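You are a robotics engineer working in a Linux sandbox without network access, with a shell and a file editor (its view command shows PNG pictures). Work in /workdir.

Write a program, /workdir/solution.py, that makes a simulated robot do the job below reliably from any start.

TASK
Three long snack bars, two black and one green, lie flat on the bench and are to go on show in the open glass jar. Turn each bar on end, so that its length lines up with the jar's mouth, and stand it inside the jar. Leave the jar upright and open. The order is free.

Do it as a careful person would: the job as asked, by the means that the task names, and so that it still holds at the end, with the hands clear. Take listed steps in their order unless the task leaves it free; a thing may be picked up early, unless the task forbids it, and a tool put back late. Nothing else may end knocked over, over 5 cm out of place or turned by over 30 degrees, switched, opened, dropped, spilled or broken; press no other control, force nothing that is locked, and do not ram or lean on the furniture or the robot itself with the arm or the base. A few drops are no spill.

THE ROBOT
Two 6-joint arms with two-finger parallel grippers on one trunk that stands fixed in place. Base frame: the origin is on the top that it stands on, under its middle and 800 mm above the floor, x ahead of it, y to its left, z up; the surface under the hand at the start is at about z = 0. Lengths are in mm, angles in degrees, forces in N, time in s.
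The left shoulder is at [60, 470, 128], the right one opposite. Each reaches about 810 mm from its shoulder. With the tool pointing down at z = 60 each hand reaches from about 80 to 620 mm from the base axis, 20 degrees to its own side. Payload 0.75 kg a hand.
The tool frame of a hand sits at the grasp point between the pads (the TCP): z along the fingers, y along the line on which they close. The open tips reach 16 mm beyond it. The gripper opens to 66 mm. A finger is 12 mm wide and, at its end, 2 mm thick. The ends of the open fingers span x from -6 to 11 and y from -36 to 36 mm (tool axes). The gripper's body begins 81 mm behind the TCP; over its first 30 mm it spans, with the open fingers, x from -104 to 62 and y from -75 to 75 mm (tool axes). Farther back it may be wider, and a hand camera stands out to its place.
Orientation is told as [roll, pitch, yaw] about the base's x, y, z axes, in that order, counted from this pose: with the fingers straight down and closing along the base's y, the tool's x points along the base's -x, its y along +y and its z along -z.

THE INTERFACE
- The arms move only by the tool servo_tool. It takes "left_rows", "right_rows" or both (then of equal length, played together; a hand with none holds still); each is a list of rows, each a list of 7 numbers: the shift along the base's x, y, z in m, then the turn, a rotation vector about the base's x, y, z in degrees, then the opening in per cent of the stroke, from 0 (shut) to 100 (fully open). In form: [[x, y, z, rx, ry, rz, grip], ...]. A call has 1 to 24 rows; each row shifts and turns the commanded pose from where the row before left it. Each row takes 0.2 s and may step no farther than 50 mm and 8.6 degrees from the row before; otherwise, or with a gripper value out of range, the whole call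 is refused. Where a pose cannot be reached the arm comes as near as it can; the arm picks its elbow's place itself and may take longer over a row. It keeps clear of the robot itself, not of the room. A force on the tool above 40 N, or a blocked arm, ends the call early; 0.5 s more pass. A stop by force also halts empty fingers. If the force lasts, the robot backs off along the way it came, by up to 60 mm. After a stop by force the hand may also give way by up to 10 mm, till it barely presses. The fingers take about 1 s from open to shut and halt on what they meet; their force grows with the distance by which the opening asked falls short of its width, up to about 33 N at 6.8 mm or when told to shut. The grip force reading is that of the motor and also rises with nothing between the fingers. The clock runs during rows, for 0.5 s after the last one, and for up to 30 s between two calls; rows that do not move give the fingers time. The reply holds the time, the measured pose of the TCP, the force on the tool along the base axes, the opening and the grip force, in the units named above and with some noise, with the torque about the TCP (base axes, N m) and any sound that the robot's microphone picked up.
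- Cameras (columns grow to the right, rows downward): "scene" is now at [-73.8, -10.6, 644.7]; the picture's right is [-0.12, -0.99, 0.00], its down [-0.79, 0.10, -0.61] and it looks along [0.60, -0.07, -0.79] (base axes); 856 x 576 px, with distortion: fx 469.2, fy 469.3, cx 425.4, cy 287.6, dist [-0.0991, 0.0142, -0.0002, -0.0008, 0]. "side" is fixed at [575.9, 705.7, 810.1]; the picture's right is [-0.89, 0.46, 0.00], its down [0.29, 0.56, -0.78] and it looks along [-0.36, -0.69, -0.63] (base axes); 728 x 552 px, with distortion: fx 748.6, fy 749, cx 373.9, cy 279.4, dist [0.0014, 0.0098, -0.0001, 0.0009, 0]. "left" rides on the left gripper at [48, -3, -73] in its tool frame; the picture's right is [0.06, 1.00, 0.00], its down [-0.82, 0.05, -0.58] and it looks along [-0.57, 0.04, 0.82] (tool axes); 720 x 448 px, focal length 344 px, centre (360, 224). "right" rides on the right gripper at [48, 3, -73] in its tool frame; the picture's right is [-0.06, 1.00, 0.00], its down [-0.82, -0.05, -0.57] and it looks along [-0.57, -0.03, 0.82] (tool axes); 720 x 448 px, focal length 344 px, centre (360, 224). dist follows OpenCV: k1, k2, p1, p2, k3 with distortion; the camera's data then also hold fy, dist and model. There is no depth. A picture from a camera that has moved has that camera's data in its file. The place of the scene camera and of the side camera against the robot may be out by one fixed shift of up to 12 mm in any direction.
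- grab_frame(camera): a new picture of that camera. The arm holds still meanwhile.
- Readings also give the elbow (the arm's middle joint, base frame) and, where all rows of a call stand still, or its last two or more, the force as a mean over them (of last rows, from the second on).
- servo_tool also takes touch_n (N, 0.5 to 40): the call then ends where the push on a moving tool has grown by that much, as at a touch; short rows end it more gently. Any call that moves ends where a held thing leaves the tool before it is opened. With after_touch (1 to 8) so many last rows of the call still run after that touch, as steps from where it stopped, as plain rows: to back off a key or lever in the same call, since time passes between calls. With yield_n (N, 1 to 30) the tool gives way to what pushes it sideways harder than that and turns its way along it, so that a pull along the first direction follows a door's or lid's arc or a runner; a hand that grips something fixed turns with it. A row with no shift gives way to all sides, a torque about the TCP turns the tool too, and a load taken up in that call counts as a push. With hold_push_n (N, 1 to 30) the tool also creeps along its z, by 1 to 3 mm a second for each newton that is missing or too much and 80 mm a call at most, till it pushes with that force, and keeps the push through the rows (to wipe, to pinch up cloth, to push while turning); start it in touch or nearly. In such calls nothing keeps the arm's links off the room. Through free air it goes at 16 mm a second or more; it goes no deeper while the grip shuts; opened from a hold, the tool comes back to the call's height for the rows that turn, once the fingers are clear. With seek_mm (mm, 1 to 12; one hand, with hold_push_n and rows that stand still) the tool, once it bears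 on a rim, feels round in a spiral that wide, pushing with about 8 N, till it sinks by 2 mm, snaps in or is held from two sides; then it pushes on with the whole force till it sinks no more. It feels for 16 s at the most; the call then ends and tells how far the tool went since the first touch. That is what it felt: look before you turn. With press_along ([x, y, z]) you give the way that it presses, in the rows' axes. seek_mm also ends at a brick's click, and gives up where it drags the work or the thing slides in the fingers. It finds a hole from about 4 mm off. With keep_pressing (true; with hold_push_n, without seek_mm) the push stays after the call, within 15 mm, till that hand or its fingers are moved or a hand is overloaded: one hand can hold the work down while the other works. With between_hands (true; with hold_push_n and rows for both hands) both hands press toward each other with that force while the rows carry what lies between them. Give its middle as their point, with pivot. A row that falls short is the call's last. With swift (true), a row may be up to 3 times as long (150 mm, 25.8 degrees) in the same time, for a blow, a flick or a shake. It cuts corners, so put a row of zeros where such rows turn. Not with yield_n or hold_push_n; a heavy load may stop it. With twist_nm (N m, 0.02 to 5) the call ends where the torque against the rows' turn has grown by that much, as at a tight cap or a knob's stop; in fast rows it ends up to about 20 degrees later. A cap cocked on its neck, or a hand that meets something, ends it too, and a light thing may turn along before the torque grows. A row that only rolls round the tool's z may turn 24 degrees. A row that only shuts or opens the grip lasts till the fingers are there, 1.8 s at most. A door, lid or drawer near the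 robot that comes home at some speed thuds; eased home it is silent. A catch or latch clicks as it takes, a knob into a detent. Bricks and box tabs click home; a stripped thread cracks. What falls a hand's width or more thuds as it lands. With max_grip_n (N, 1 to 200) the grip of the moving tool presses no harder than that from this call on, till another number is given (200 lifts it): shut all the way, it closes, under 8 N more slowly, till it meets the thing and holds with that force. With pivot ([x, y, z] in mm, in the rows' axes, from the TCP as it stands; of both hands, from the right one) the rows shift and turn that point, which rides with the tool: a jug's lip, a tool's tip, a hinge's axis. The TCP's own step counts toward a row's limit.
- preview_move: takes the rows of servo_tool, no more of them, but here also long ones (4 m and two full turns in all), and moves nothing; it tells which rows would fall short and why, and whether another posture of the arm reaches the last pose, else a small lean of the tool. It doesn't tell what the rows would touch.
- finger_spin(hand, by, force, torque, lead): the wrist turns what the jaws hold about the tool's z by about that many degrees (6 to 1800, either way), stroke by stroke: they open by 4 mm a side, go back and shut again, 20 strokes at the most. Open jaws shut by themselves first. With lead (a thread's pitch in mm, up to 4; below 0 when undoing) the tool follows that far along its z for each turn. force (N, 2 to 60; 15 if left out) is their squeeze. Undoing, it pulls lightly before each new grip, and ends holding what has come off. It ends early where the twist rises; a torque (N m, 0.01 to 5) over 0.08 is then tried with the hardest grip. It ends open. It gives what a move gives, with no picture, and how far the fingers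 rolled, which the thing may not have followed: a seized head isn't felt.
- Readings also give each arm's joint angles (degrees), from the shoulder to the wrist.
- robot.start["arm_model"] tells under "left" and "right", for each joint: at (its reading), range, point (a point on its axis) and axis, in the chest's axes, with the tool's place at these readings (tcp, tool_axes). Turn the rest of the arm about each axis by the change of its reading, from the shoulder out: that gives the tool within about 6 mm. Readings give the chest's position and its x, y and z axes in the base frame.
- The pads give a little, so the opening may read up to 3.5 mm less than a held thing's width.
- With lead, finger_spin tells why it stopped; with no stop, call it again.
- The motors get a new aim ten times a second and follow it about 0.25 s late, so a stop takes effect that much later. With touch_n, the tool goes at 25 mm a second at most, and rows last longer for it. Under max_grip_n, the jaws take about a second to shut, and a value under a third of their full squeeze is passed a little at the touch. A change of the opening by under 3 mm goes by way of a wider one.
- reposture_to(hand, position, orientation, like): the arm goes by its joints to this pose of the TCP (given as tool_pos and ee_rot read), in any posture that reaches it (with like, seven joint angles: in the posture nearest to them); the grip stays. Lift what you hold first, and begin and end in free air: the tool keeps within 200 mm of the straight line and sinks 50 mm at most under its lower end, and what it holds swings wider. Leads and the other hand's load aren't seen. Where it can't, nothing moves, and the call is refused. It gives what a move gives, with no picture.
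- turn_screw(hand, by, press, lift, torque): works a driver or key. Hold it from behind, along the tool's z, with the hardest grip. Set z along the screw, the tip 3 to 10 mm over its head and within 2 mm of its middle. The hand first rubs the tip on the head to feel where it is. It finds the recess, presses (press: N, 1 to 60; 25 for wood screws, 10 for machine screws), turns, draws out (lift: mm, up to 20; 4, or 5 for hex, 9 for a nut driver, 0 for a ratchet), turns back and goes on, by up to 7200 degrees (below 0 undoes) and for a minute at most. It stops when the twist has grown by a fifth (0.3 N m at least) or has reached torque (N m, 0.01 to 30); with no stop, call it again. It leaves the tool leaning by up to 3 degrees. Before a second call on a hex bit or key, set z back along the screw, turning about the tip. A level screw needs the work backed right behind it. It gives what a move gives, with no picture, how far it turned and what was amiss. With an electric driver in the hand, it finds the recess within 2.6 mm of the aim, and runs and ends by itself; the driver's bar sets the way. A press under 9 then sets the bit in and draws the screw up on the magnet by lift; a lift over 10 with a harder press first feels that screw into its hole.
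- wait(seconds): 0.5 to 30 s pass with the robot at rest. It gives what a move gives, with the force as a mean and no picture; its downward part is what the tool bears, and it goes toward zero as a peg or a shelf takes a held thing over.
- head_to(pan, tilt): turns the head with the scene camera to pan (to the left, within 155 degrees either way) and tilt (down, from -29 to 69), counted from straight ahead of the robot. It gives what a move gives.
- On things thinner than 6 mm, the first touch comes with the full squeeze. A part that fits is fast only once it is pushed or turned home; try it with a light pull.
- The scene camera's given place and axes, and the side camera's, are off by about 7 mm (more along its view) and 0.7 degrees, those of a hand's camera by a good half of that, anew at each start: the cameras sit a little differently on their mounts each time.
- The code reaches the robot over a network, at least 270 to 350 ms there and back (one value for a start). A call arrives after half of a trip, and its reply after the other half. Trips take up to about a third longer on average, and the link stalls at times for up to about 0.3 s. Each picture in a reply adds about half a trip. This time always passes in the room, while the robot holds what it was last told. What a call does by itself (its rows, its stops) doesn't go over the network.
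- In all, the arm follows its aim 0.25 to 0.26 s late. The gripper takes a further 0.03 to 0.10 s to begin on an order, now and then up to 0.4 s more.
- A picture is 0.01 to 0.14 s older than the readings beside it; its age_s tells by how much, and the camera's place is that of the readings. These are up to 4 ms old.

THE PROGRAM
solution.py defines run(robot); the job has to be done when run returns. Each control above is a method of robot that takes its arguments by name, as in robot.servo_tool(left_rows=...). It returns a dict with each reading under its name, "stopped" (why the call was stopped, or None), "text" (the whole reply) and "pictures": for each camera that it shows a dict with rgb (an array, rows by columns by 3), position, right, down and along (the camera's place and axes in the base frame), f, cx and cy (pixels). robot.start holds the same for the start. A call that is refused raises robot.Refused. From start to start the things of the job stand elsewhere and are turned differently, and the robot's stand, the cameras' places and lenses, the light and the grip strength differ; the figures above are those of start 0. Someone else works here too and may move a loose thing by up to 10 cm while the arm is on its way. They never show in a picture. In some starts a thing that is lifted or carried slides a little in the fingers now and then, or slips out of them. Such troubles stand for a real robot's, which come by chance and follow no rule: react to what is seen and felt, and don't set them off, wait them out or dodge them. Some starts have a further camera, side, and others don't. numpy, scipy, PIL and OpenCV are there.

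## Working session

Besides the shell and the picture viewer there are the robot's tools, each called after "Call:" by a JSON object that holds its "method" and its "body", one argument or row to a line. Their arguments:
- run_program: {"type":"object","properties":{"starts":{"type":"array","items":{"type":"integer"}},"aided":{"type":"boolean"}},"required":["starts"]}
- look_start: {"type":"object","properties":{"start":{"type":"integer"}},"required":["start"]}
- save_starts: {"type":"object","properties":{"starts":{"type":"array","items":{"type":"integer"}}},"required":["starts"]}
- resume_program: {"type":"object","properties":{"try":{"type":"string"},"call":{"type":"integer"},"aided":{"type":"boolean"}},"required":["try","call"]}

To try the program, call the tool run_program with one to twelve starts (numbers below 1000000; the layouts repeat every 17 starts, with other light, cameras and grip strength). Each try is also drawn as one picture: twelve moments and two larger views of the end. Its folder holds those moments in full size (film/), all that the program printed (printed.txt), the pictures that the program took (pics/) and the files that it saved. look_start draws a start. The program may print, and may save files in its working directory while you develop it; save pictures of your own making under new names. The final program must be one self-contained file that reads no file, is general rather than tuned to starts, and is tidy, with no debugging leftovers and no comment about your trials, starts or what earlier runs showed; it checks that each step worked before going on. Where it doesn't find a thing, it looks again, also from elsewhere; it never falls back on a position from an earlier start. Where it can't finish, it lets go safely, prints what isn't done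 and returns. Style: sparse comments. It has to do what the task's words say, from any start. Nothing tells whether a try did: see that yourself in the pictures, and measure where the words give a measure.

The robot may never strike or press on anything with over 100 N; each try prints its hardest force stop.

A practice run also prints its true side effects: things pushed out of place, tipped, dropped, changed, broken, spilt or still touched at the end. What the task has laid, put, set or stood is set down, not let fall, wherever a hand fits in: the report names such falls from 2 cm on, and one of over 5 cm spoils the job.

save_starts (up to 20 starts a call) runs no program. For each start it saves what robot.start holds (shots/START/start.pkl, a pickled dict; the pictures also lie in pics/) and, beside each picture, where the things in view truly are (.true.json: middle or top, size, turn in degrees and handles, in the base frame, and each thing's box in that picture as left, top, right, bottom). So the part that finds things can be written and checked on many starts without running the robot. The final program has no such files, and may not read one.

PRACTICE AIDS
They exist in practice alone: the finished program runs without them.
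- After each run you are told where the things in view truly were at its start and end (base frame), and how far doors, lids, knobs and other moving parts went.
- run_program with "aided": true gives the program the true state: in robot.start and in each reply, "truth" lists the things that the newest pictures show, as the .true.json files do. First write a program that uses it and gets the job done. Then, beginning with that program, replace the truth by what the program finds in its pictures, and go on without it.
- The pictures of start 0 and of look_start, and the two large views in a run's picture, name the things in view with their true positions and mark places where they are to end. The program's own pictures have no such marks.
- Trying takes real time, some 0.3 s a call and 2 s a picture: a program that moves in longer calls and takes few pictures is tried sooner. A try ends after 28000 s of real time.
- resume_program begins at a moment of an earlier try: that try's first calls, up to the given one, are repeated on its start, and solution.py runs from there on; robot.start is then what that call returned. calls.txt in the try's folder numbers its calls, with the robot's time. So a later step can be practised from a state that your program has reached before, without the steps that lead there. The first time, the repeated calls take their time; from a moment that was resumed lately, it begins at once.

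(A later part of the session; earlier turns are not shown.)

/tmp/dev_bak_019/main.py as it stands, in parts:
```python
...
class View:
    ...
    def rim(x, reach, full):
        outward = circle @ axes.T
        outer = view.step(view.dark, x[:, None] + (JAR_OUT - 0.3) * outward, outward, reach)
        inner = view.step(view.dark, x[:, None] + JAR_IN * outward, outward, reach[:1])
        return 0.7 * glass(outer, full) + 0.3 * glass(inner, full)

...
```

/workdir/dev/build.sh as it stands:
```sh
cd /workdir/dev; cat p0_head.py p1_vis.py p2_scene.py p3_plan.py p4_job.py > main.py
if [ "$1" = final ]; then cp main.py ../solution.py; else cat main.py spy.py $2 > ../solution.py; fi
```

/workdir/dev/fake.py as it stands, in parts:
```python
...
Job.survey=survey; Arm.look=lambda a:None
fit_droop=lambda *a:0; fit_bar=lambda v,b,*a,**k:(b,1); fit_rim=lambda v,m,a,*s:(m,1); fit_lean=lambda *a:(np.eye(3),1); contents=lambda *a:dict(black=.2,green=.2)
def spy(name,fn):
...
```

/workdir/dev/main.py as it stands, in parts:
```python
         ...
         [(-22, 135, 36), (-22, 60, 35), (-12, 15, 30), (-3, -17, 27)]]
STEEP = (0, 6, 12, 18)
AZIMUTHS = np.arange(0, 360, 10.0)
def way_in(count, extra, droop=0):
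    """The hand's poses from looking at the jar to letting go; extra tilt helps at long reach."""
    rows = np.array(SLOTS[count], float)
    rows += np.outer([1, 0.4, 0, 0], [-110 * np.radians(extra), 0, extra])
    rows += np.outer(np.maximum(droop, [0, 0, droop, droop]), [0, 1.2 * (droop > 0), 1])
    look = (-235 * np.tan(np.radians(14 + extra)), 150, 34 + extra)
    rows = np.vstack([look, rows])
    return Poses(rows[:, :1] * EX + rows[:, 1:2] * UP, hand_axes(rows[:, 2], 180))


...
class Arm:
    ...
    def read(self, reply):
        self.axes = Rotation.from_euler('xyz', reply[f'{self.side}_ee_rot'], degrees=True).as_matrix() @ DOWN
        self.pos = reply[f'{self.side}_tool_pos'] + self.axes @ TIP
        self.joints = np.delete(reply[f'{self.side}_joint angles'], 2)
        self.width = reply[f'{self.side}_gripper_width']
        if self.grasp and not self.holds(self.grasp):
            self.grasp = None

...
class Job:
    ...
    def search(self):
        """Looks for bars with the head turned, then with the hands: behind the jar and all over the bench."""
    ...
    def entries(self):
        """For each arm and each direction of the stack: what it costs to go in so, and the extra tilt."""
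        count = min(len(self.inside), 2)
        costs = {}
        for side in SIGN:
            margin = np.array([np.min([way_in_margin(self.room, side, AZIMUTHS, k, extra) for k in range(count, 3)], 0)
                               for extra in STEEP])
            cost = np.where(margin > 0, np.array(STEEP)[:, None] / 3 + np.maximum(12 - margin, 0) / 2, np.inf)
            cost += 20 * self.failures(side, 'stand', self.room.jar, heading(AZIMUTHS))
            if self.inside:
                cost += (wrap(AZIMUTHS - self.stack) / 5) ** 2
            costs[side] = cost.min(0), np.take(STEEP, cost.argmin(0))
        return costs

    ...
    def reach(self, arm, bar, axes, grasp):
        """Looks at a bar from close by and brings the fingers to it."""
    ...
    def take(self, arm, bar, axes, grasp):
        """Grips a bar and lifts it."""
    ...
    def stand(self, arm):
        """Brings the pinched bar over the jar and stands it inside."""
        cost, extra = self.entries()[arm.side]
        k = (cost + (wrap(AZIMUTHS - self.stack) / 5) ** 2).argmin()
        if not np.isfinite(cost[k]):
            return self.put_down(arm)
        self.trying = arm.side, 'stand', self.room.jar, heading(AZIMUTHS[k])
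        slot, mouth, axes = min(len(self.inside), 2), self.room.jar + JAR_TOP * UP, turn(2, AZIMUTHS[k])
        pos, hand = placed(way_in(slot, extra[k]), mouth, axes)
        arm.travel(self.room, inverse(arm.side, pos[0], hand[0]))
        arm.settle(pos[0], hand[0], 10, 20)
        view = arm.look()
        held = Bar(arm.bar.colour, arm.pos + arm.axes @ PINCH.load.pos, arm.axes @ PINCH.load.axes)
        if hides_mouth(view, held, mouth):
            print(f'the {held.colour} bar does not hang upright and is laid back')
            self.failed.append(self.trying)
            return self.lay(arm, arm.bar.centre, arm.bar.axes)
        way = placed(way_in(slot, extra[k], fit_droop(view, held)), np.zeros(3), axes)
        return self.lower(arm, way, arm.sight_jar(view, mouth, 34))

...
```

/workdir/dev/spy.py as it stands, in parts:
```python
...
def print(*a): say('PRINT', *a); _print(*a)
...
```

View /tmp/z.png

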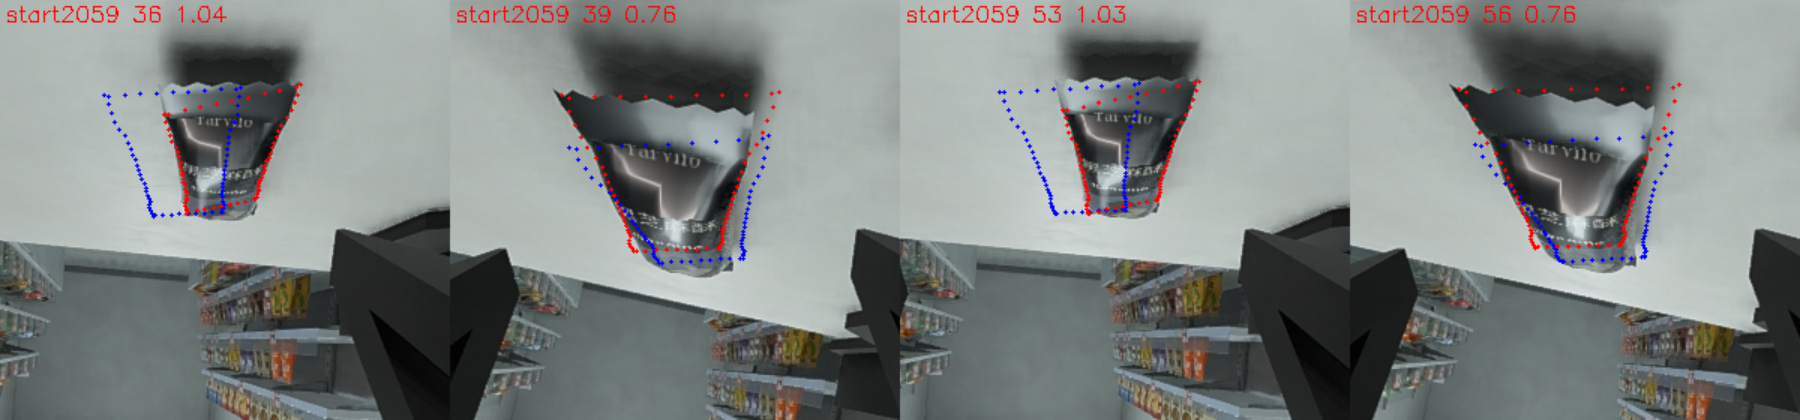

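```bash
cd /workdir/dev && python3 - <<'EOF'
import re,glob,numpy as np,ast
rows=[];land=[]
for f in sorted(glob.glob('/workdir/runs/0[2-5]*/out.txt')):
    d=f.split('/')[-2]
    if int(d[:3])<24: continue
    n=0;last=None
    for l in open(f):
        if ' STAND ' in l: n=0
        m=re.search(r'fit_jar \[(.*?)\] ([\d.]+) ?(.*)',l)
        if m:
            n+=1; rows.append((float(m[2]),d,n,m[1])); last=m[3]
        if 'contents' in l and last: land.append((d,ast.literal_eval(last)))
rows.sort(); print(len(rows))
for r in rows[:45]: print(r)
fin={}
for d,L in land: fin[d]=L
for d,L in fin.items():
    if int(d[:3])>=44 or min(min(t[2],180-t[2]) for t in L)<72: print(d,[(t[1],t[2]) for t in L])
print(len(fin))
EOF
```

```text
1042
(0.16, '033_start2005', 4, '12.9  6.5  6.1')
(0.2, '052_start2064', 4, ' 12.7   9.7 -11.1')
(0.24, '024_start1020', 4, ' 8.3  2.9 -5.1')
(0.26, '024_start1020', 3, ' 5.3 -6.   6.3')
(0.27, '052_start2064', 4, '-7.4 -3.8 -1.1')
(0.33, '033_start2005', 1, '16.7 -0.3 -4.8')
(0.33, '052_start2064', 1, '-19.8  -0.4  19.5')
(0.34, '052_start2064', 1, '-14.3  -7.3  10.3')
(0.36, '046_start2030', 5, '-8.7  1.1 -8.4')
(0.37, '026_start1037', 1, '-5.7  4.9 -8. ')
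(0.37, '026_start1037', 4, '-1.9 -2.1 -6.3')
(0.37, '028_start1054', 4, '-4.1  2.1 -4.1')
(0.37, '033_start2005', 3, '-2.2  1.  -6.8')
(0.37, '045_start1037', 1, '-8.1  0.7 -1.1')
(0.37, '045_start1107', 5, '-3.3 -8.4  0.1')
(0.37, '051_start2064', 2, '13.  22.6 13.5')
(0.37, '051_start2064', 3, ' 7.  -2.3  0.5')
(0.38, '046_start1037', 1, '-8.9  0.6  1.1')
(0.38, '051_start2064', 1, '-25.  -13.2  -6.8')
(0.39, '024_start1021', 3, '-2.  -1.1 -2.5')
(0.39, '028_start1054', 1, '-7.6  3.  -8.4')
(0.39, '041_start1054', 5, '-5.2 -3.4 -1.5')
(0.39, '041_start2030', 2, ' 3.6 -1.4 -2. ')
(0.39, '051_start2064', 4, '-4.6  0.3 -1.5')
(0.39, '051_start2064', 5, '-1.1 -0.3 -8.6')
(0.4, '030_start1083', 5, '-2.6  1.2  0.6')
(0.4, '041_start1037', 5, '-4.5 -0.9 -1.2')
(0.4, '044_start1054', 1, ' -1.6  -3.5 -17.1')
(0.4, '046_start2030', 1, '-5.6 -3.2  2.7')
(0.41, '024_start1030', 3, ' 1.9 -1.6  0.1')
(0.41, '026_start1049', 5, ' 0.1  5.9 -0.9')
(0.41, '026_start1049', 5, '-1.9  2.5 -1.2')
(0.41, '028_start1054', 1, '-6.3  2.4 -9.6')
(0.41, '041_start1037', 1, ' -3.5   1.  -10.5')
(0.41, '041_start1054', 1, '-6.9 -0.  -9.9')
(0.41, '044_start1054', 5, '-6.6 -6.4 -0.7')
(0.41, '052_start2064', 2, '-12.8  -3.3   2.4')
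(0.42, '024_start1020', 1, ' 10.4  -1.1 -21.1')
(0.42, '024_start1020', 1, '-8.  3. -9.')
(0.42, '024_start1030', 4, ' 0.1 -0.5  0.8')
(0.42, '030_start1083', 2, '-0.1  2.1 -0.4')
(0.42, '030_start1105', 5, '-3.7  1.   0.1')
(0.42, '041_start1054', 5, '-5.3 -2.3 -0.3')
(0.42, '052_start2064', 2, '  3.4  -2.4 -21.9')
(0.43, '024_start1025', 4, '-2.5  1.6 -2.7')
024_start1020 [(9, 74), (10, 76), (9, 59)]
024_start1026 [(8, 77), (6, 71), (8, 73)]
024_start1027 [(-3, 76), (-3, 74), (-4, 70)]
024_start1032 [(1, 59), (1, 75), (3, 77)]
024_start1033 [(-9, 76), (-9, 76), (-9, 69)]
026_start1037 [(13, 76), (8, 86), (6, 65)]
028_start1054 [(21, 75), (-57, 87), (21, 58)]
028_start1059 [(11, 76), (11, 77), (-8, 70)]
028_start1070 [(5, 76), (5, 76), (2, 71)]
030_start1105 [(11, 79), (3, 71), (11, 73)]
033_start2005 [(-1, 84), (-71, 61), (-1, 84)]
042_start2024 [(-3, 112), (-4, 95), (-10, 128)]
043_start1052 [(-8, 75), (-13, 61), (-13, 76)]
043_start1053 [(-6, 90), (-6, 110), (1, 126)]
043_start2024 [(3, 113), (6, 113), (3, 90)]
044_start1037 [(14, 76), (13, 76), (14, 60)]
044_start1052 [(0, 77), (0, 75), (0, 78)]
044_start1053 [(-2, 81), (-2, 80), (-2, 81)]
044_start1054 [(11, 79), (11, 77), (11, 77)]
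044_start2024 [(4, 80), (4, 80), (4, 80)]
044_start2030 [(0, 78), (0, 78), (0, 77)]
045_start1020 [(4, 81), (4, 81), (4, 81)]
045_start1032 [(0, 82), (0, 82), (4, 81)]
045_start1037 [(11, 82), (-37, 85), (11, 82)]
045_start1107 [(1, 97), (-17, 82), (1, 83)]
045_start1108 [(0, 81), (0, 81), (0, 81)]
045_start1109 [(-4, 81), (10, 81), (-5, 82)]
045_start1110 [(4, 84), (4, 83), (4, 84)]
045_start2030 [(-1, 80), (-1, 80), (-1, 80)]
046_start1026 [(5, 111), (54, 78), (-2, 81)]
046_start1037 [(12, 81), (-2, 79), (12, 79)]
046_start1111 [(38, 67), (-6, 81), (-6, 81)]
046_start2030 [(0, 78), (0, 78), (0, 78)]
051_start2049 [(9, 83), (5, 83), (5, 83)]
051_start2060 [(2, 81), (2, 81), (19, 79)]
051_start2064 [(-1, 80), (-1, 63), (-1, 78)]
052_start2053 [(-9, 95), (-7, 86), (-1, 84)]
052_start2059 [(6, 82), (23, 82), (6, 82)]
052_start2064 [(17, 81), (-59, 47), (4, 90)]
67
```

```bash
cd /workdir/dev && python3 - <<'EOF'
def sub(f, a, b):
    s = open(f).read(); assert s.count(a) == 1, (f, a); open(f, 'w').write(s.replace(a, b))
sub('p3_plan.py', 'STEEP = (0, 6, 12, 18)', 'STEEP = np.array([0, 6, 12])')
sub('p3_plan.py', 'extra tilt helps at long reach."""', 'extra tilt helps at long reach but hides the rim."""')
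sub('p4_job.py', 'np.array(STEEP)[:, None] / 3 +', 'STEEP[:, None] ** 2 / 4 +')
sub('p4_job.py', 'np.take(STEEP, cost.argmin(0))', 'STEEP[cost.argmin(0)]')
sub('p4_job.py', '''is laid back')
            self.failed.append(self.trying)
''', '''is laid back')
''')
sub('fake.py', 'fit_droop=lambda *a:0;', 'fit_droop=lambda *a:0; hides_mouth=lambda *a:False;')
EOF
sh build.sh final; awk 'length>120' ../solution.py; python3 -m pyflakes ../solution.py 2>&1 | head; (python3 fake.py 0 2 4 6 8 10 12 14 16 > /tmp/f0.log 2>&1 & python3 fake.py 1 3 5 7 9 11 13 15 > /tmp/f1.log 2>&1; wait); cat /tmp/f0.log /tmp/f1.log | sort -n; cp main.py final_v6.py
```

```text
python3.13: No module named pyflakes
                  ~~~~^^^^^^^^^^^^^^^^^^
                  ~~~~^^^^^^^^^^^^^^^^^^
    M=pickle.load(open('maps2.pkl','rb'))
    M=pickle.load(open('maps2.pkl','rb'))
  File "/workdir/dev/fake.py", line 5, in <module>
  File "/workdir/dev/fake.py", line 5, in <module>
FileNotFoundError: [Errno 2] No such file or directory: 'maps2.pkl'
FileNotFoundError: [Errno 2] No such file or directory: 'maps2.pkl'
Traceback (most recent call last):
Traceback (most recent call last):
```

Call:
{"method": "run_program", "body": {
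  "starts": [2067,2068,2069,2070,2071,2072,2073,2074,2075,2076]
}}

```text
start 2067: the program ran to its end; ended at 280 s after 137 calls; force stops 0; side effects: none; picture: runs/053_start2067/film.png
truly, at the start (base frame, mm): sesame bar middle [80.0, 109.0, 10.0], turned 112.0 degrees; glass storage jar middle [148.0, 265.0, 82.0], turned -168.0 degrees; pea stick pack middle [241.0, 458.0, 10.0], turned -37.0 degrees; sesame bar middle [412.0, 42.0, 10.0], turned -8.0 degrees; power key of the label printer middle [280.0, -482.0, 89.0], slid to -0.0 (shut 0.0, open 2.0); green sweets key of the label printer middle [280.0, -520.0, 89.0], slid to -0.0 (shut 0.0, open 2.0); lid of the label printer middle [374.0, -520.0, 92.0], turned to -0.0 degrees (shut 0.0, open 105.0); purple sweets key of the label printer middle [280.0, -558.0, 89.0], slid to -0.0 (shut 0.0, open 2.0); label roll middle [372.0, -520.0, 61.0], turned -90.0 degrees; label printer middle [323.0, -520.0, 44.0], turned -90.0 degrees; shop scale tare button middle [226.0, -290.0, 64.0], slid to -0.0 (shut 0.0, open 2.0); shop scale middle [370.0, -230.0, 210.0], turned -90.0 degrees; tub with the white lid middle [606.0, 620.0, 463.0], turned -90.0 degrees; white tub lid middle [606.0, 620.0, 494.0], turned -90.0 degrees; purple tub lid middle [319.0, 730.0, 64.0], turned -90.0 degrees; green tub lid middle [179.0, 730.0, 64.0], turned -90.0 degrees
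truly, at the end (base frame, mm): sesame bar middle [157.0, 282.0, 64.0], turned -19.0 degrees; glass storage jar middle [148.0, 265.0, 82.0], turned -168.0 degrees; pea stick pack middle [152.0, 258.0, 65.0], turned -19.0 degrees; sesame bar middle [138.0, 240.0, 66.0], turned 161.0 degrees; power key of the label printer middle [280.0, -482.0, 89.0], slid to -0.0 (shut 0.0, open 2.0); green sweets key of the label printer middle [280.0, -520.0, 89.0], slid to -0.0 (shut 0.0, open 2.0); lid of the label printer middle [374.0, -520.0, 92.0], turned to -0.0 degrees (shut 0.0, open 105.0); purple sweets key of the label printer middle [280.0, -558.0, 89.0], slid to -0.0 (shut 0.0, open 2.0); label roll middle [372.0, -520.0, 61.0], turned -90.0 degrees; label printer middle [323.0, -520.0, 44.0], turned -90.0 degrees; shop scale tare button middle [226.0, -290.0, 64.0], slid to -0.0 (shut 0.0, open 2.0); shop scale middle [370.0, -230.0, 210.0], turned -90.0 degrees; tub with the white lid middle [606.0, 620.0, 463.0], turned -90.0 degrees; white tub lid middle [606.0, 620.0, 494.0], turned -90.0 degrees; purple tub lid middle [319.0, 730.0, 64.0], turned -90.0 degrees; green tub lid middle [179.0, 730.0, 64.0], turned -90.0 degrees
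truly, parts that move: power key of the label printer slides from 0 (shut) to 2 (open) mm: -0 at the start, -0 to -0 on the way, -0 at the end; green sweets key of the label printer slides from 0 (shut) to 2 (open) mm: -0 at the start, -0 to -0 on the way, -0 at the end; lid of the label printer turns from 0 (shut) to 105 (open) degrees: -0 at the start, -0 to -0 on the way, -0 at the end; purple sweets key of the label printer slides from 0 (shut) to 2 (open) mm: -0 at the start, -0 to -0 on the way, -0 at the end; shop scale tare button slides from 0 (shut) to 2 (open) mm: -0 at the start, -0 to -0 on the way, -0 at the end; left bench cupboard door turns from 0 (shut) to 108 (open) degrees: 0 at the start, 0 to 0 on the way, 0 at the end

start 2068: the program ran to its end; ended at 376 s after 174 calls; force stops 0; side effects: none; picture: runs/053_start2068/film.png
truly, at the start (base frame, mm): sesame bar middle [220.0, -351.0, 10.0], turned -57.0 degrees; glass storage jar middle [308.0, -126.0, 82.0], turned 72.0 degrees; pea stick pack middle [121.0, 29.0, 10.0], turned 171.0 degrees; sesame bar middle [395.0, -422.0, 10.0], turned 65.0 degrees; stock card middle [586.0, 480.0, 430.0], turned -90.0 degrees; purple tub lid middle [370.0, 322.0, 64.0], turned -90.0 degrees; green tub lid middle [230.0, 322.0, 64.0], turned -90.0 degrees; sweet scoop middle [300.0, 457.0, 21.0], turned 2.0 degrees; tongs middle [326.0, 540.0, 15.0], turned 0.0 degrees; shop scale middle [370.0, -680.0, 210.0], turned -90.0 degrees; ink pad middle [606.0, 325.0, 438.0], turned -90.0 degrees; tub with the purple lid middle [370.0, 322.0, 33.0], turned -90.0 degrees; tub with the green lid middle [230.0, 322.0, 33.0], turned -90.0 degrees; spray bottle middle [440.0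, 700.0, 135.0], turned 0.0 degrees; shop scale tare button middle [226.0, -740.0, 64.0], slid to -0.0 (shut 0.0, open 2.0); steel mixing bowl middle [580.0, 352.0, 40.0], turned -90.0 degrees
truly, at the end (base frame, mm): sesame bar middle [316.0, -119.0, 66.0], turned 94.0 degrees; glass storage jar middle [308.0, -127.0, 82.0], turned 72.0 degrees; pea stick pack middle [296.0, -124.0, 66.0], turned -86.0 degrees; sesame bar middle [338.0, -124.0, 67.0], turned -86.0 degrees; stock card middle [586.0, 480.0, 430.0], turned -90.0 degrees; spray bottle trigger middle [403.0, 700.0, 225.0], turned to -0.0 degrees (shut 0.0, open 20.0); ink pad middle [606.0, 325.0, 438.0], turned -90.0 degrees; purple tub lid middle [370.0, 322.0, 64.0], turned -90.0 degrees; green tub lid middle [230.0, 322.0, 64.0], turned -90.0 degrees; shop scale middle [370.0, -680.0, 210.0], turned -90.0 degrees; sweet scoop middle [300.0, 457.0, 21.0], turned 2.0 degrees; tongs middle [326.0, 540.0, 15.0], turned 0.0 degrees; tub with the purple lid middle [370.0, 322.0, 33.0], turned -90.0 degrees; tub with the green lid middle [230.0, 322.0, 33.0], turned -90.0 degrees; spray bottle middle [440.0, 700.0, 135.0], turned 0.0 degrees; shop scale tare button middle [226.0, -740.0, 64.0], slid to -0.0 (shut 0.0, open 2.0)
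truly, parts that move: shop scale tare button slides from 0 (shut) to 2 (open) mm: -0 at the start, -0 to -0 on the way, -0 at the end; spray bottle trigger turns from 0 (shut) to 20 (open) degrees: -0 at the start, -0 to -0 on the way, -0 at the end; top drawer slides from 0 (shut) to 695 (open) mm: 0 at the start, 0 to 0 on the way, 0 at the end
the black bar is not seen where it was

start 2069: the program ran to its end; ended at 259 s after 122 calls; force stops 0; side effects: none; picture: runs/053_start2069/film.png
truly, at the start (base frame, mm): sesame bar middle [187.0, -281.0, 10.0], turned -164.0 degrees; glass storage jar middle [389.0, -143.0, 82.0], turned -52.0 degrees; pea stick pack middle [291.0, 61.0, 10.0], turned 128.0 degrees; sesame bar middle [283.0, -399.0, 10.0], turned 66.0 degrees; stock card middle [586.0, 480.0, 430.0], turned -90.0 degrees; tongs middle [326.0, 540.0, 15.0], turned 0.0 degrees; sweet scoop middle [300.0, 339.0, 21.0], turned 2.0 degrees; ink pad middle [606.0, 325.0, 438.0], turned -90.0 degrees; spray bottle middle [440.0, 700.0, 135.0], turned 0.0 degrees; purple tub lid middle [370.0, 204.0, 64.0], turned -90.0 degrees; green tub lid middle [230.0, 204.0, 64.0], turned -90.0 degrees; tub with the purple lid middle [370.0, 204.0, 33.0], turned -90.0 degrees; tub with the green lid middle [230.0, 204.0, 33.0], turned -90.0 degrees; top drawer middle [241.0, 498.0, -112.0], slid to 0.0 (shut 0.0, open 695.0); tub with the white lid middle [606.0, 170.0, 463.0], turned -90.0 degrees
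truly, at the end (base frame, mm): sesame bar middle [397.0, -147.0, 66.0], turned 89.0 degrees; glass storage jar middle [389.0, -143.0, 82.0], turned -54.0 degrees; pea stick pack middle [418.0, -143.0, 67.0], turned -91.0 degrees; sesame bar middle [377.0, -140.0, 66.0], turned -92.0 degrees; spray bottle trigger middle [403.0, 700.0, 225.0], turned to -0.0 degrees (shut 0.0, open 20.0); stock card middle [586.0, 480.0, 430.0], turned -90.0 degrees; tongs middle [326.0, 540.0, 15.0], turned 0.0 degrees; sweet scoop middle [300.0, 339.0, 21.0], turned 2.0 degrees; ink pad middle [606.0, 325.0, 438.0], turned -90.0 degrees; shop scale middle [370.0, -680.0, 210.0], turned -90.0 degrees; spray bottle middle [440.0, 700.0, 135.0], turned 0.0 degrees; purple tub lid middle [370.0, 204.0, 64.0], turned -90.0 degrees; green tub lid middle [230.0, 204.0, 64.0], turned -90.0 degrees; shop scale tare button middle [226.0, -740.0, 64.0], slid to -0.0 (shut 0.0, open 2.0); tub with the purple lid middle [370.0, 204.0, 33.0], turned -90.0 degrees; tub with the green lid middle [230.0, 204.0, 33.0], turned -90.0 degrees
truly, parts that move: top drawer slides from 0 (shut) to 695 (open) mm: 0 at the start, 0 to 0 on the way, 0 at the end; shop scale tare button slides from 0 (shut) to 2 (open) mm: -0 at the start, -0 to -0 on the way, -0 at the end; spray bottle trigger turns from 0 (shut) to 20 (open) degrees: -0 at the start, -0 to -0 on the way, -0 at the end

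start 2070: the program ran to its end; ended at 310 s after 150 calls; force stops 0; side effects: none; picture: runs/053_start2070/film.png
truly, at the start (base frame, mm): sesame bar middle [171.0, -284.0, 10.0], turned 113.0 degrees; glass storage jar middle [300.0, -205.0, 82.0], turned 91.0 degrees; pea stick pack middle [300.0, 10.0, 10.0], turned 116.0 degrees; sesame bar middle [487.0, -381.0, 10.0], turned -123.0 degrees; spray bottle trigger middle [403.0, 750.0, 225.0], turned to -0.0 degrees (shut 0.0, open 20.0); sweet scoop middle [300.0, 363.0, 21.0], turned 2.0 degrees; tongs middle [326.0, 590.0, 15.0], turned 0.0 degrees; purple tub lid middle [370.0, 228.0, 64.0], turned -90.0 degrees; green tub lid middle [230.0, 228.0, 64.0], turned -90.0 degrees; spray bottle middle [440.0, 750.0, 135.0], turned 0.0 degrees; tub with the purple lid middle [370.0, 228.0, 33.0], turned -90.0 degrees; tub with the green lid middle [230.0, 228.0, 33.0], turned -90.0 degrees; shop scale middle [370.0, -630.0, 210.0], turned -90.0 degrees; tub with the white lid middle [606.0, 220.0, 463.0], turned -90.0 degrees; shop scale tare button middle [226.0, -690.0, 64.0], slid to -0.0 (shut 0.0, open 2.0); top drawer middle [241.0, 548.0, -112.0], slid to 0.0 (shut 0.0, open 695.0)
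truly, at the end (base frame, mm): sesame bar middle [309.0, -204.0, 67.0], turned -97.0 degrees; glass storage jar middle [300.0, -204.0, 82.0], turned 89.0 degrees; pea stick pack middle [330.0, -207.0, 67.0], turned -97.0 degrees; sesame bar middle [289.0, -202.0, 67.0], turned 83.0 degrees; spray bottle trigger middle [403.0, 750.0, 225.0], turned to -0.0 degrees (shut 0.0, open 20.0); shop scale middle [370.0, -630.0, 210.0], turned -90.0 degrees; sweet scoop middle [300.0, 363.0, 21.0], turned 2.0 degrees; tongs middle [326.0, 590.0, 15.0], turned 0.0 degrees; purple tub lid middle [370.0, 228.0, 64.0], turned -90.0 degrees; green tub lid middle [230.0, 228.0, 64.0], turned -90.0 degrees; shop scale tare button middle [226.0, -690.0, 64.0], slid to -0.0 (shut 0.0, open 2.0); spray bottle middle [440.0, 750.0, 135.0], turned 0.0 degrees; tub with the purple lid middle [370.0, 228.0, 33.0], turned -90.0 degrees; tub with the green lid middle [230.0, 228.0, 33.0], turned -90.0 degrees; top drawer middle [241.0, 548.0, -112.0], slid to 0.0 (shut 0.0, open 695.0)
truly, parts that move: spray bottle trigger turns from 0 (shut) to 20 (open) degrees: -0 at the start, -0 to -0 on the way, -0 at the end; shop scale tare button slides from 0 (shut) to 2 (open) mm: -0 at the start, -0 to -0 on the way, -0 at the end; top drawer slides from 0 (shut) to 695 (open) mm: 0 at the start, 0 to 0 on the way, 0 at the end

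start 2071: the program ran to its end; ended at 252 s after 126 calls; force stops 0; side effects: none; picture: runs/053_start2071/film.png
truly, at the start (base frame, mm): sesame bar middle [177.0, 80.0, 10.0], turned -113.0 degrees; glass storage jar middle [382.0, 220.0, 82.0], turned -16.0 degrees; pea stick pack middle [113.0, 307.0, 10.0], turned -30.0 degrees; sesame bar middle [305.0, -98.0, 10.0], turned -102.0 degrees; power key of the label printer middle [280.0, -582.0, 89.0], slid to -0.0 (shut 0.0, open 2.0); green sweets key of the label printer middle [280.0, -620.0, 89.0], slid to -0.0 (shut 0.0, open 2.0); shop scale tare button middle [226.0, -390.0, 64.0], slid to -0.0 (shut 0.0, open 2.0); lid of the label printer middle [374.0, -620.0, 92.0], turned to -0.0 degrees (shut 0.0, open 105.0); shop scale middle [370.0, -330.0, 210.0], turned -90.0 degrees; purple sweets key of the label printer middle [280.0, -658.0, 89.0], slid to -0.0 (shut 0.0, open 2.0); label printer middle [323.0, -620.0, 44.0], turned -90.0 degrees; tub with the white lid middle [606.0, 520.0, 463.0], turned -90.0 degrees; white tub lid middle [606.0, 520.0, 494.0], turned -90.0 degrees; purple tub lid middle [283.0, 630.0, 64.0], turned -90.0 degrees; shop scale plug middle [718.0, -480.0, 160.0], turned -90.0 degrees; green tub lid middle [143.0, 630.0, 64.0], turned -90.0 degrees
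truly, at the end (base frame, mm): sesame bar middle [415.0, 221.0, 67.0], turned 92.0 degrees; glass storage jar middle [383.0, 223.0, 82.0], turned -15.0 degrees; pea stick pack middle [381.0, 195.0, 67.0], turned 93.0 degrees; sesame bar middle [395.0, 222.0, 67.0], turned 92.0 degrees; power key of the label printer middle [280.0, -582.0, 89.0], slid to -0.0 (shut 0.0, open 2.0); green sweets key of the label printer middle [280.0, -620.0, 89.0], slid to -0.0 (shut 0.0, open 2.0); shop scale tare button middle [226.0, -390.0, 64.0], slid to -0.0 (shut 0.0, open 2.0); lid of the label printer middle [374.0, -620.0, 92.0], turned to -0.0 degrees (shut 0.0, open 105.0); shop scale middle [370.0, -330.0, 210.0], turned -90.0 degrees; purple sweets key of the label printer middle [280.0, -658.0, 89.0], slid to -0.0 (shut 0.0, open 2.0); purple tub lid middle [283.0, 630.0, 64.0], turned -90.0 degrees; label printer middle [323.0, -620.0, 44.0], turned -90.0 degrees; green tub lid middle [143.0, 630.0, 64.0], turned -90.0 degrees; tub with the purple lid middle [283.0, 630.0, 33.0], turned -90.0 degrees; tub with the green lid middle [143.0, 630.0, 33.0], turned -90.0 degrees; steel mixing bowl middle [493.0, 660.0, 40.0], turned -90.0 degrees
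truly, parts that move: power key of the label printer slides from 0 (shut) to 2 (open) mm: -0 at the start, -0 to -0 on the way, -0 at the end; green sweets key of the label printer slides from 0 (shut) to 2 (open) mm: -0 at the start, -0 to -0 on the way, -0 at the end; shop scale tare button slides from 0 (shut) to 2 (open) mm: -0 at the start, -0 to -0 on the way, -0 at the end; lid of the label printer turns from 0 (shut) to 105 (open) degrees: -0 at the start, -0 to -0 on the way, -0 at the end; purple sweets key of the label printer slides from 0 (shut) to 2 (open) mm: -0 at the start, -0 to -0 on the way, -0 at the end

start 2072: the program ran to its end; ended at 283 s after 135 calls; force stops 0; side effects: none; picture: runs/053_start2072/film.png
truly, at the start (base frame, mm): sesame bar middle [168.0, -232.0, 10.0], turned 92.0 degrees; glass storage jar middle [196.0, -145.0, 82.0], turned -88.0 degrees; pea stick pack middle [304.0, 88.0, 10.0], turned -133.0 degrees; sesame bar middle [437.0, -391.0, 10.0], turned 25.0 degrees; stock card middle [586.0, 530.0, 430.0], turned -90.0 degrees; spray bottle trigger middle [403.0, 750.0, 225.0], turned to -0.0 degrees (shut 0.0, open 20.0); ink pad middle [606.0, 375.0, 438.0], turned -90.0 degrees; sweet scoop middle [300.0, 377.0, 21.0], turned 2.0 degrees; tongs middle [326.0, 590.0, 15.0], turned 0.0 degrees; purple tub lid middle [370.0, 242.0, 64.0], turned -90.0 degrees; green tub lid middle [230.0, 242.0, 64.0], turned -90.0 degrees; tub with the purple lid middle [370.0, 242.0, 33.0], turned -90.0 degrees; tub with the green lid middle [230.0, 242.0, 33.0], turned -90.0 degrees; spray bottle middle [440.0, 750.0, 135.0], turned 0.0 degrees; rubber stamp middle [606.0, 680.0, 469.0], turned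 -90.0 degrees; shop scale middle [370.0, -630.0, 210.0], turned -90.0 degrees
truly, at the end (base frame, mm): sesame bar middle [206.0, -146.0, 67.0], turned -99.0 degrees; glass storage jar middle [196.0, -145.0, 82.0], turned -89.0 degrees; pea stick pack middle [184.0, -167.0, 67.0], turned -93.0 degrees; sesame bar middle [226.0, -150.0, 67.0], turned -99.0 degrees; stock card middle [586.0, 530.0, 430.0], turned -90.0 degrees; ink pad middle [606.0, 375.0, 438.0], turned -90.0 degrees; shop scale middle [370.0, -630.0, 210.0], turned -90.0 degrees; spray bottle trigger middle [403.0, 750.0, 225.0], turned to -0.0 degrees (shut 0.0, open 20.0); sweet scoop middle [300.0, 377.0, 21.0], turned 2.0 degrees; shop scale tare button middle [226.0, -690.0, 64.0], slid to -0.0 (shut 0.0, open 2.0); tongs middle [326.0, 590.0, 15.0], turned 0.0 degrees; purple tub lid middle [370.0, 242.0, 64.0], turned -90.0 degrees; rubber stamp middle [606.0, 680.0, 469.0], turned -90.0 degrees; green tub lid middle [230.0, 242.0, 64.0], turned -90.0 degrees; tub with the white lid middle [606.0, 220.0, 463.0], turned -90.0 degrees; white tub lid middle [606.0, 220.0, 494.0], turned -90.0 degrees
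truly, parts that move: spray bottle trigger turns from 0 (shut) to 20 (open) degrees: -0 at the start, -0 to -0 on the way, -0 at the end; shop scale tare button slides from 0 (shut) to 2 (open) mm: -0 at the start, -0 to -0 on the way, -0 at the end
the black bar is not seen where it was

start 2073: the program ran to its end; ended at 381 s after 185 calls; force stops 0; side effects: none; picture: runs/053_start2073/film.png
truly, at the start (base frame, mm): sesame bar middle [163.0, 130.0, 10.0], turned -116.0 degrees; glass storage jar middle [179.0, 283.0, 82.0], turned 23.0 degrees; pea stick pack middle [242.0, 436.0, 10.0], turned 128.0 degrees; sesame bar middle [413.0, 103.0, 10.0], turned 2.0 degrees; power key of the label printer middle [280.0, -482.0, 89.0], slid to -0.0 (shut 0.0, open 2.0); green sweets key of the label printer middle [280.0, -520.0, 89.0], slid to -0.0 (shut 0.0, open 2.0); lid of the label printer middle [374.0, -520.0, 92.0], turned to -0.0 degrees (shut 0.0, open 105.0); purple sweets key of the label printer middle [280.0, -558.0, 89.0], slid to -0.0 (shut 0.0, open 2.0); label roll middle [372.0, -520.0, 61.0], turned -90.0 degrees; label printer middle [323.0, -520.0, 44.0], turned -90.0 degrees; shop scale tare button middle [226.0, -290.0, 64.0], slid to -0.0 (shut 0.0, open 2.0); shop scale middle [370.0, -230.0, 210.0], turned -90.0 degrees; label printer cord middle [609.0, -571.0, 24.0]
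truly, at the end (base frame, mm): sesame bar middle [176.0, 292.0, 67.0], turned 179.0 degrees; glass storage jar middle [176.0, 281.0, 82.0], turned 23.0 degrees; pea stick pack middle [178.0, 250.0, 67.0], turned -1.0 degrees; sesame bar middle [178.0, 270.0, 67.0], turned 179.0 degrees; power key of the label printer middle [280.0, -482.0, 89.0], slid to -0.0 (shut 0.0, open 2.0); green sweets key of the label printer middle [280.0, -520.0, 89.0], slid to -0.0 (shut 0.0, open 2.0); lid of the label printer middle [374.0, -520.0, 92.0], turned to -0.0 degrees (shut 0.0, open 105.0); purple sweets key of the label printer middle [280.0, -558.0, 89.0], slid to -0.0 (shut 0.0, open 2.0); label roll middle [372.0, -520.0, 61.0], turned -90.0 degrees; label printer middle [323.0, -520.0, 44.0], turned -90.0 degrees; shop scale tare button middle [226.0, -290.0, 64.0], slid to -0.0 (shut 0.0, open 2.0); tub with the white lid middle [606.0, 620.0, 463.0], turned -90.0 degrees; shop scale middle [370.0, -230.0, 210.0], turned -90.0 degrees; white tub lid middle [606.0, 620.0, 494.0], turned -90.0 degrees; purple tub lid middle [268.0, 730.0, 64.0], turned -90.0 degrees; tub with the purple lid middle [268.0, 730.0, 33.0], turned -90.0 degrees
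truly, parts that move: power key of the label printer slides from 0 (shut) to 2 (open) mm: -0 at the start, -0 to -0 on the way, -0 at the end; green sweets key of the label printer slides from 0 (shut) to 2 (open) mm: -0 at the start, -0 to -0 on the way, -0 at the end; lid of the label printer turns from 0 (shut) to 105 (open) degrees: -0 at the start, -0 to -0 on the way, -0 at the end; purple sweets key of the label printer slides from 0 (shut) to 2 (open) mm: -0 at the start, -0 to -0 on the way, -0 at the end; shop scale tare button slides from 0 (shut) to 2 (open) mm: -0 at the start, -0 to -0 on the way, -0 at the end; left bench cupboard door turns from 0 (shut) to 108 (open) degrees: 0 at the start, 0 to 0 on the way, 0 at the end
the black bar is not seen where it was
the left arm does not get where it should
the fingers missed the black bar

start 2074: the program ran to its end; ended at 314 s after 157 calls; force stops 0; side effects: none; picture: runs/053_start2074/film.png
truly, at the start (base frame, mm): sesame bar middle [213.0, -105.0, 10.0], turned -85.0 degrees; glass storage jar middle [394.0, -43.0, 82.0], turned 170.0 degrees; pea stick pack middle [247.0, 219.0, 10.0], turned -143.0 degrees; sesame bar middle [293.0, -361.0, 10.0], turned 106.0 degrees; purple tub lid middle [370.0, 364.0, 64.0], turned -90.0 degrees; green tub lid middle [230.0, 364.0, 64.0], turned -90.0 degrees; stock card middle [586.0, 530.0, 430.0], turned -90.0 degrees; sweet scoop middle [300.0, 499.0, 21.0], turned 2.0 degrees; ink pad middle [606.0, 375.0, 438.0], turned -90.0 degrees; tub with the purple lid middle [370.0, 364.0, 33.0], turned -90.0 degrees; tub with the green lid middle [230.0, 364.0, 33.0], turned -90.0 degrees; tongs middle [326.0, 590.0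, 15.0], turned 0.0 degrees; spray bottle middle [440.0, 750.0, 135.0], turned 0.0 degrees; steel mixing bowl middle [580.0, 394.0, 40.0], turned -90.0 degrees; tub with the white lid middle [606.0, 220.0, 463.0], turned -90.0 degrees; white tub lid middle [606.0, 220.0, 494.0], turned -90.0 degrees
truly, at the end (base frame, mm): sesame bar middle [424.0, -41.0, 67.0], turned 95.0 degrees; glass storage jar middle [394.0, -43.0, 82.0], turned 170.0 degrees; pea stick pack middle [384.0, -41.0, 67.0], turned -85.0 degrees; sesame bar middle [404.0, -43.0, 67.0], turned -85.0 degrees; stock card middle [586.0, 530.0, 430.0], turned -90.0 degrees; ink pad middle [606.0, 375.0, 438.0], turned -90.0 degrees; purple tub lid middle [370.0, 364.0, 64.0], turned -90.0 degrees; green tub lid middle [230.0, 364.0, 64.0], turned -90.0 degrees; shop scale middle [370.0, -630.0, 210.0], turned -90.0 degrees; sweet scoop middle [300.0, 499.0, 21.0], turned 2.0 degrees; tub with the purple lid middle [370.0, 364.0, 33.0], turned -90.0 degrees; tub with the green lid middle [230.0, 364.0, 33.0], turned -90.0 degrees; tongs middle [326.0, 590.0, 15.0], turned 0.0 degrees; tub with the white lid middle [606.0, 220.0, 463.0], turned -90.0 degrees; spray bottle middle [440.0, 750.0, 135.0], turned 0.0 degrees; white tub lid middle [606.0, 220.0, 494.0], turned -90.0 degrees
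truly, parts that move: shop scale tare button slides from 0 (shut) to 2 (open) mm: -0 at the start, -0 to -0 on the way, -0 at the end; top drawer slides from 0 (shut) to 695 (open) mm: 0 at the start, 0 to 0 on the way, 0 at the end; second drawer slides from 0 (shut) to 695 (open) mm: 0 at the start, 0 to 0 on the way, 0 at the end; spray bottle trigger turns from 0 (shut) to 20 (open) degrees: -0 at the start, -0 to -0 on the way, -0 at the end

start 2075: the program ran to its end; ended at 407 s after 207 calls; force stops 0; side effects: none; picture: runs/053_start2075/film.png
truly, at the start (base frame, mm): sesame bar middle [52.0, -145.0, 10.0], turned 167.0 degrees; glass storage jar middle [157.0, 33.0, 82.0], turned 129.0 degrees; pea stick pack middle [221.0, 281.0, 10.0], turned -141.0 degrees; sesame bar middle [272.0, -243.0, 10.0], turned -15.0 degrees; purple tub lid middle [376.0, 435.0, 64.0], turned -77.0 degrees; green tub lid middle [244.0, 357.0, 64.0], turned -74.0 degrees; ink pad middle [606.0, 475.0, 438.0], turned -90.0 degrees; tub with the purple lid middle [376.0, 435.0, 33.0], turned -77.0 degrees; tub with the green lid middle [244.0, 357.0, 33.0], turned -74.0 degrees; sweet scoop middle [243.0, 565.0, 21.0], turned 2.0 degrees; stock card middle [586.0, 630.0, 430.0], turned -90.0 degrees; steel mixing bowl middle [524.0, 460.0, 40.0], turned -90.0 degrees; tub with the white lid middle [606.0, 320.0, 463.0], turned -90.0 degrees; tongs middle [326.0, 690.0, 15.0], turned 0.0 degrees; spray bottle trigger middle [404.0, 850.0, 225.0], turned to -0.0 degrees (shut 0.0, open 20.0); shop scale middle [370.0, -530.0, 210.0], turned -90.0 degrees
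truly, at the end (base frame, mm): sesame bar middle [147.0, 26.0, 67.0], turned -51.0 degrees; glass storage jar middle [156.0, 33.0, 82.0], turned 131.0 degrees; pea stick pack middle [162.0, 39.0, 67.0], turned -52.0 degrees; sesame bar middle [131.0, 13.0, 67.0], turned 128.0 degrees; ink pad middle [606.0, 475.0, 438.0], turned -90.0 degrees; purple tub lid middle [376.0, 435.0, 64.0], turned -77.0 degrees; shop scale middle [370.0, -530.0, 210.0], turned -90.0 degrees; green tub lid middle [248.0, 361.0, 64.0], turned -75.0 degrees; stock card middle [586.0, 630.0, 430.0], turned -90.0 degrees; shop scale tare button middle [226.0, -590.0, 64.0], slid to -0.0 (shut 0.0, open 2.0); tub with the purple lid middle [376.0, 435.0, 33.0], turned -77.0 degrees; tub with the green lid middle [248.0, 361.0, 33.0], turned -75.0 degrees; tub with the white lid middle [606.0, 320.0, 463.0], turned -90.0 degrees; sweet scoop middle [243.0, 565.0, 21.0], turned 2.0 degrees; steel mixing bowl middle [524.0, 460.0, 40.0], turned -90.0 degrees; tongs middle [326.0, 690.0, 15.0], turned 0.0 degrees
truly, parts that move: spray bottle trigger turns from 0 (shut) to 20 (open) degrees: -0 at the start, -0 to -0 on the way, -0 at the end; shop scale tare button slides from 0 (shut) to 2 (open) mm: -0 at the start, -0 to -0 on the way, -0 at the end; power key of the label printer slides from 0 (shut) to 2 (open) mm: -0 at the start, -0 to -0 on the way, -0 at the end; lid of the label printer turns from 0 (shut) to 105 (open) degrees: -0 at the start, -0 to -0 on the way, -0 at the end; top drawer slides from 0 (shut) to 695 (open) mm: 0 at the start, 0 to 0 on the way, 0 at the end; left bench cupboard door turns from 0 (shut) to 108 (open) degrees: 0 at the start, 0 to 0 on the way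, 0 at the end
the left arm stopped: stopped in row 6 (left hand): the held thing left the tool; the commanded pose is now the measured one
the left arm stopped: stopped in row 2 (left hand): the held thing left the tool; the commanded pose is now the measured one

start 2076: the program ran to its end; ended at 335 s after 160 calls; force stops 0; side effects: none; picture: runs/053_start2076/film.png
truly, at the start (base frame, mm): sesame bar middle [254.0, -228.0, 10.0], turned -78.0 degrees; glass storage jar middle [422.0, -32.0, 82.0], turned -68.0 degrees; pea stick pack middle [162.0, 171.0, 10.0], turned 128.0 degrees; sesame bar middle [353.0, -355.0, 10.0], turned -11.0 degrees; purple tub lid middle [370.0, 374.0, 64.0], turned -90.0 degrees; green tub lid middle [230.0, 374.0, 64.0], turned -90.0 degrees; spray bottle trigger middle [403.0, 750.0, 225.0], turned to -0.0 degrees (shut 0.0, open 20.0); sweet scoop middle [300.0, 509.0, 21.0], turned 2.0 degrees; tub with the purple lid middle [370.0, 374.0, 33.0], turned -90.0 degrees; tub with the green lid middle [230.0, 374.0, 33.0], turned -90.0 degrees; tongs middle [326.0, 590.0, 15.0], turned 0.0 degrees; spray bottle middle [440.0, 750.0, 135.0], turned 0.0 degrees; steel mixing bowl middle [580.0, 404.0, 40.0], turned -90.0 degrees; shop scale middle [370.0, -630.0, 210.0], turned -90.0 degrees
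truly, at the end (base frame, mm): sesame bar middle [454.0, -25.0, 67.0], turned 106.0 degrees; glass storage jar middle [423.0, -35.0, 82.0], turned -71.0 degrees; pea stick pack middle [415.0, -41.0, 68.0], turned -82.0 degrees; sesame bar middle [434.0, -31.0, 67.0], turned -74.0 degrees; purple tub lid middle [370.0, 374.0, 64.0], turned -90.0 degrees; green tub lid middle [230.0, 374.0, 64.0], turned -90.0 degrees; spray bottle trigger middle [403.0, 750.0, 225.0], turned to -0.0 degrees (shut 0.0, open 20.0); shop scale middle [370.0, -630.0, 210.0], turned -90.0 degrees; sweet scoop middle [300.0, 509.0, 21.0], turned 2.0 degrees; tub with the purple lid middle [370.0, 374.0, 33.0], turned -90.0 degrees; tub with the green lid middle [230.0, 374.0, 33.0], turned -90.0 degrees; tongs middle [326.0, 590.0, 15.0], turned 0.0 degrees; shop scale tare button middle [226.0, -690.0, 64.0], slid to -0.0 (shut 0.0, open 2.0); spray bottle middle [440.0, 750.0, 135.0], turned 0.0 degrees; steel mixing bowl middle [580.0, 404.0, 40.0], turned -90.0 degrees
truly, parts that move: spray bottle trigger turns from 0 (shut) to 20 (open) degrees: -0 at the start, -0 to -0 on the way, -0 at the end; shop scale tare button slides from 0 (shut) to 2 (open) mm: -0 at the start, -0 to -0 on the way, -0 at the end; top drawer slides from 0 (shut) to 695 (open) mm: 0 at the start, 0 to 0 on the way, 0 at the end
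the fingers missed the black bar
```

```bash
cd /workdir && cmp dev/final_v6.py solution.py && wc solution.py && ls runs | tail -5 && ls runs/053_* | head -40
```

```text
 1295  7741 61422 solution.py
053_start2072
053_start2073
053_start2074
053_start2075
053_start2076
runs/053_start2067:
calls.txt
film
film.png
pics
printed.txt
solution.py

runs/053_start2068:
calls.txt
film
film.png
pics
printed.txt
solution.py

runs/053_start2069:
calls.txt
film
film.png
pics
printed.txt
solution.py

runs/053_start2070:
calls.txt
film
film.png
pics
printed.txt
solution.py

runs/053_start2071:
calls.txt
film
film.png
pics
printed.txt
solution.py
```

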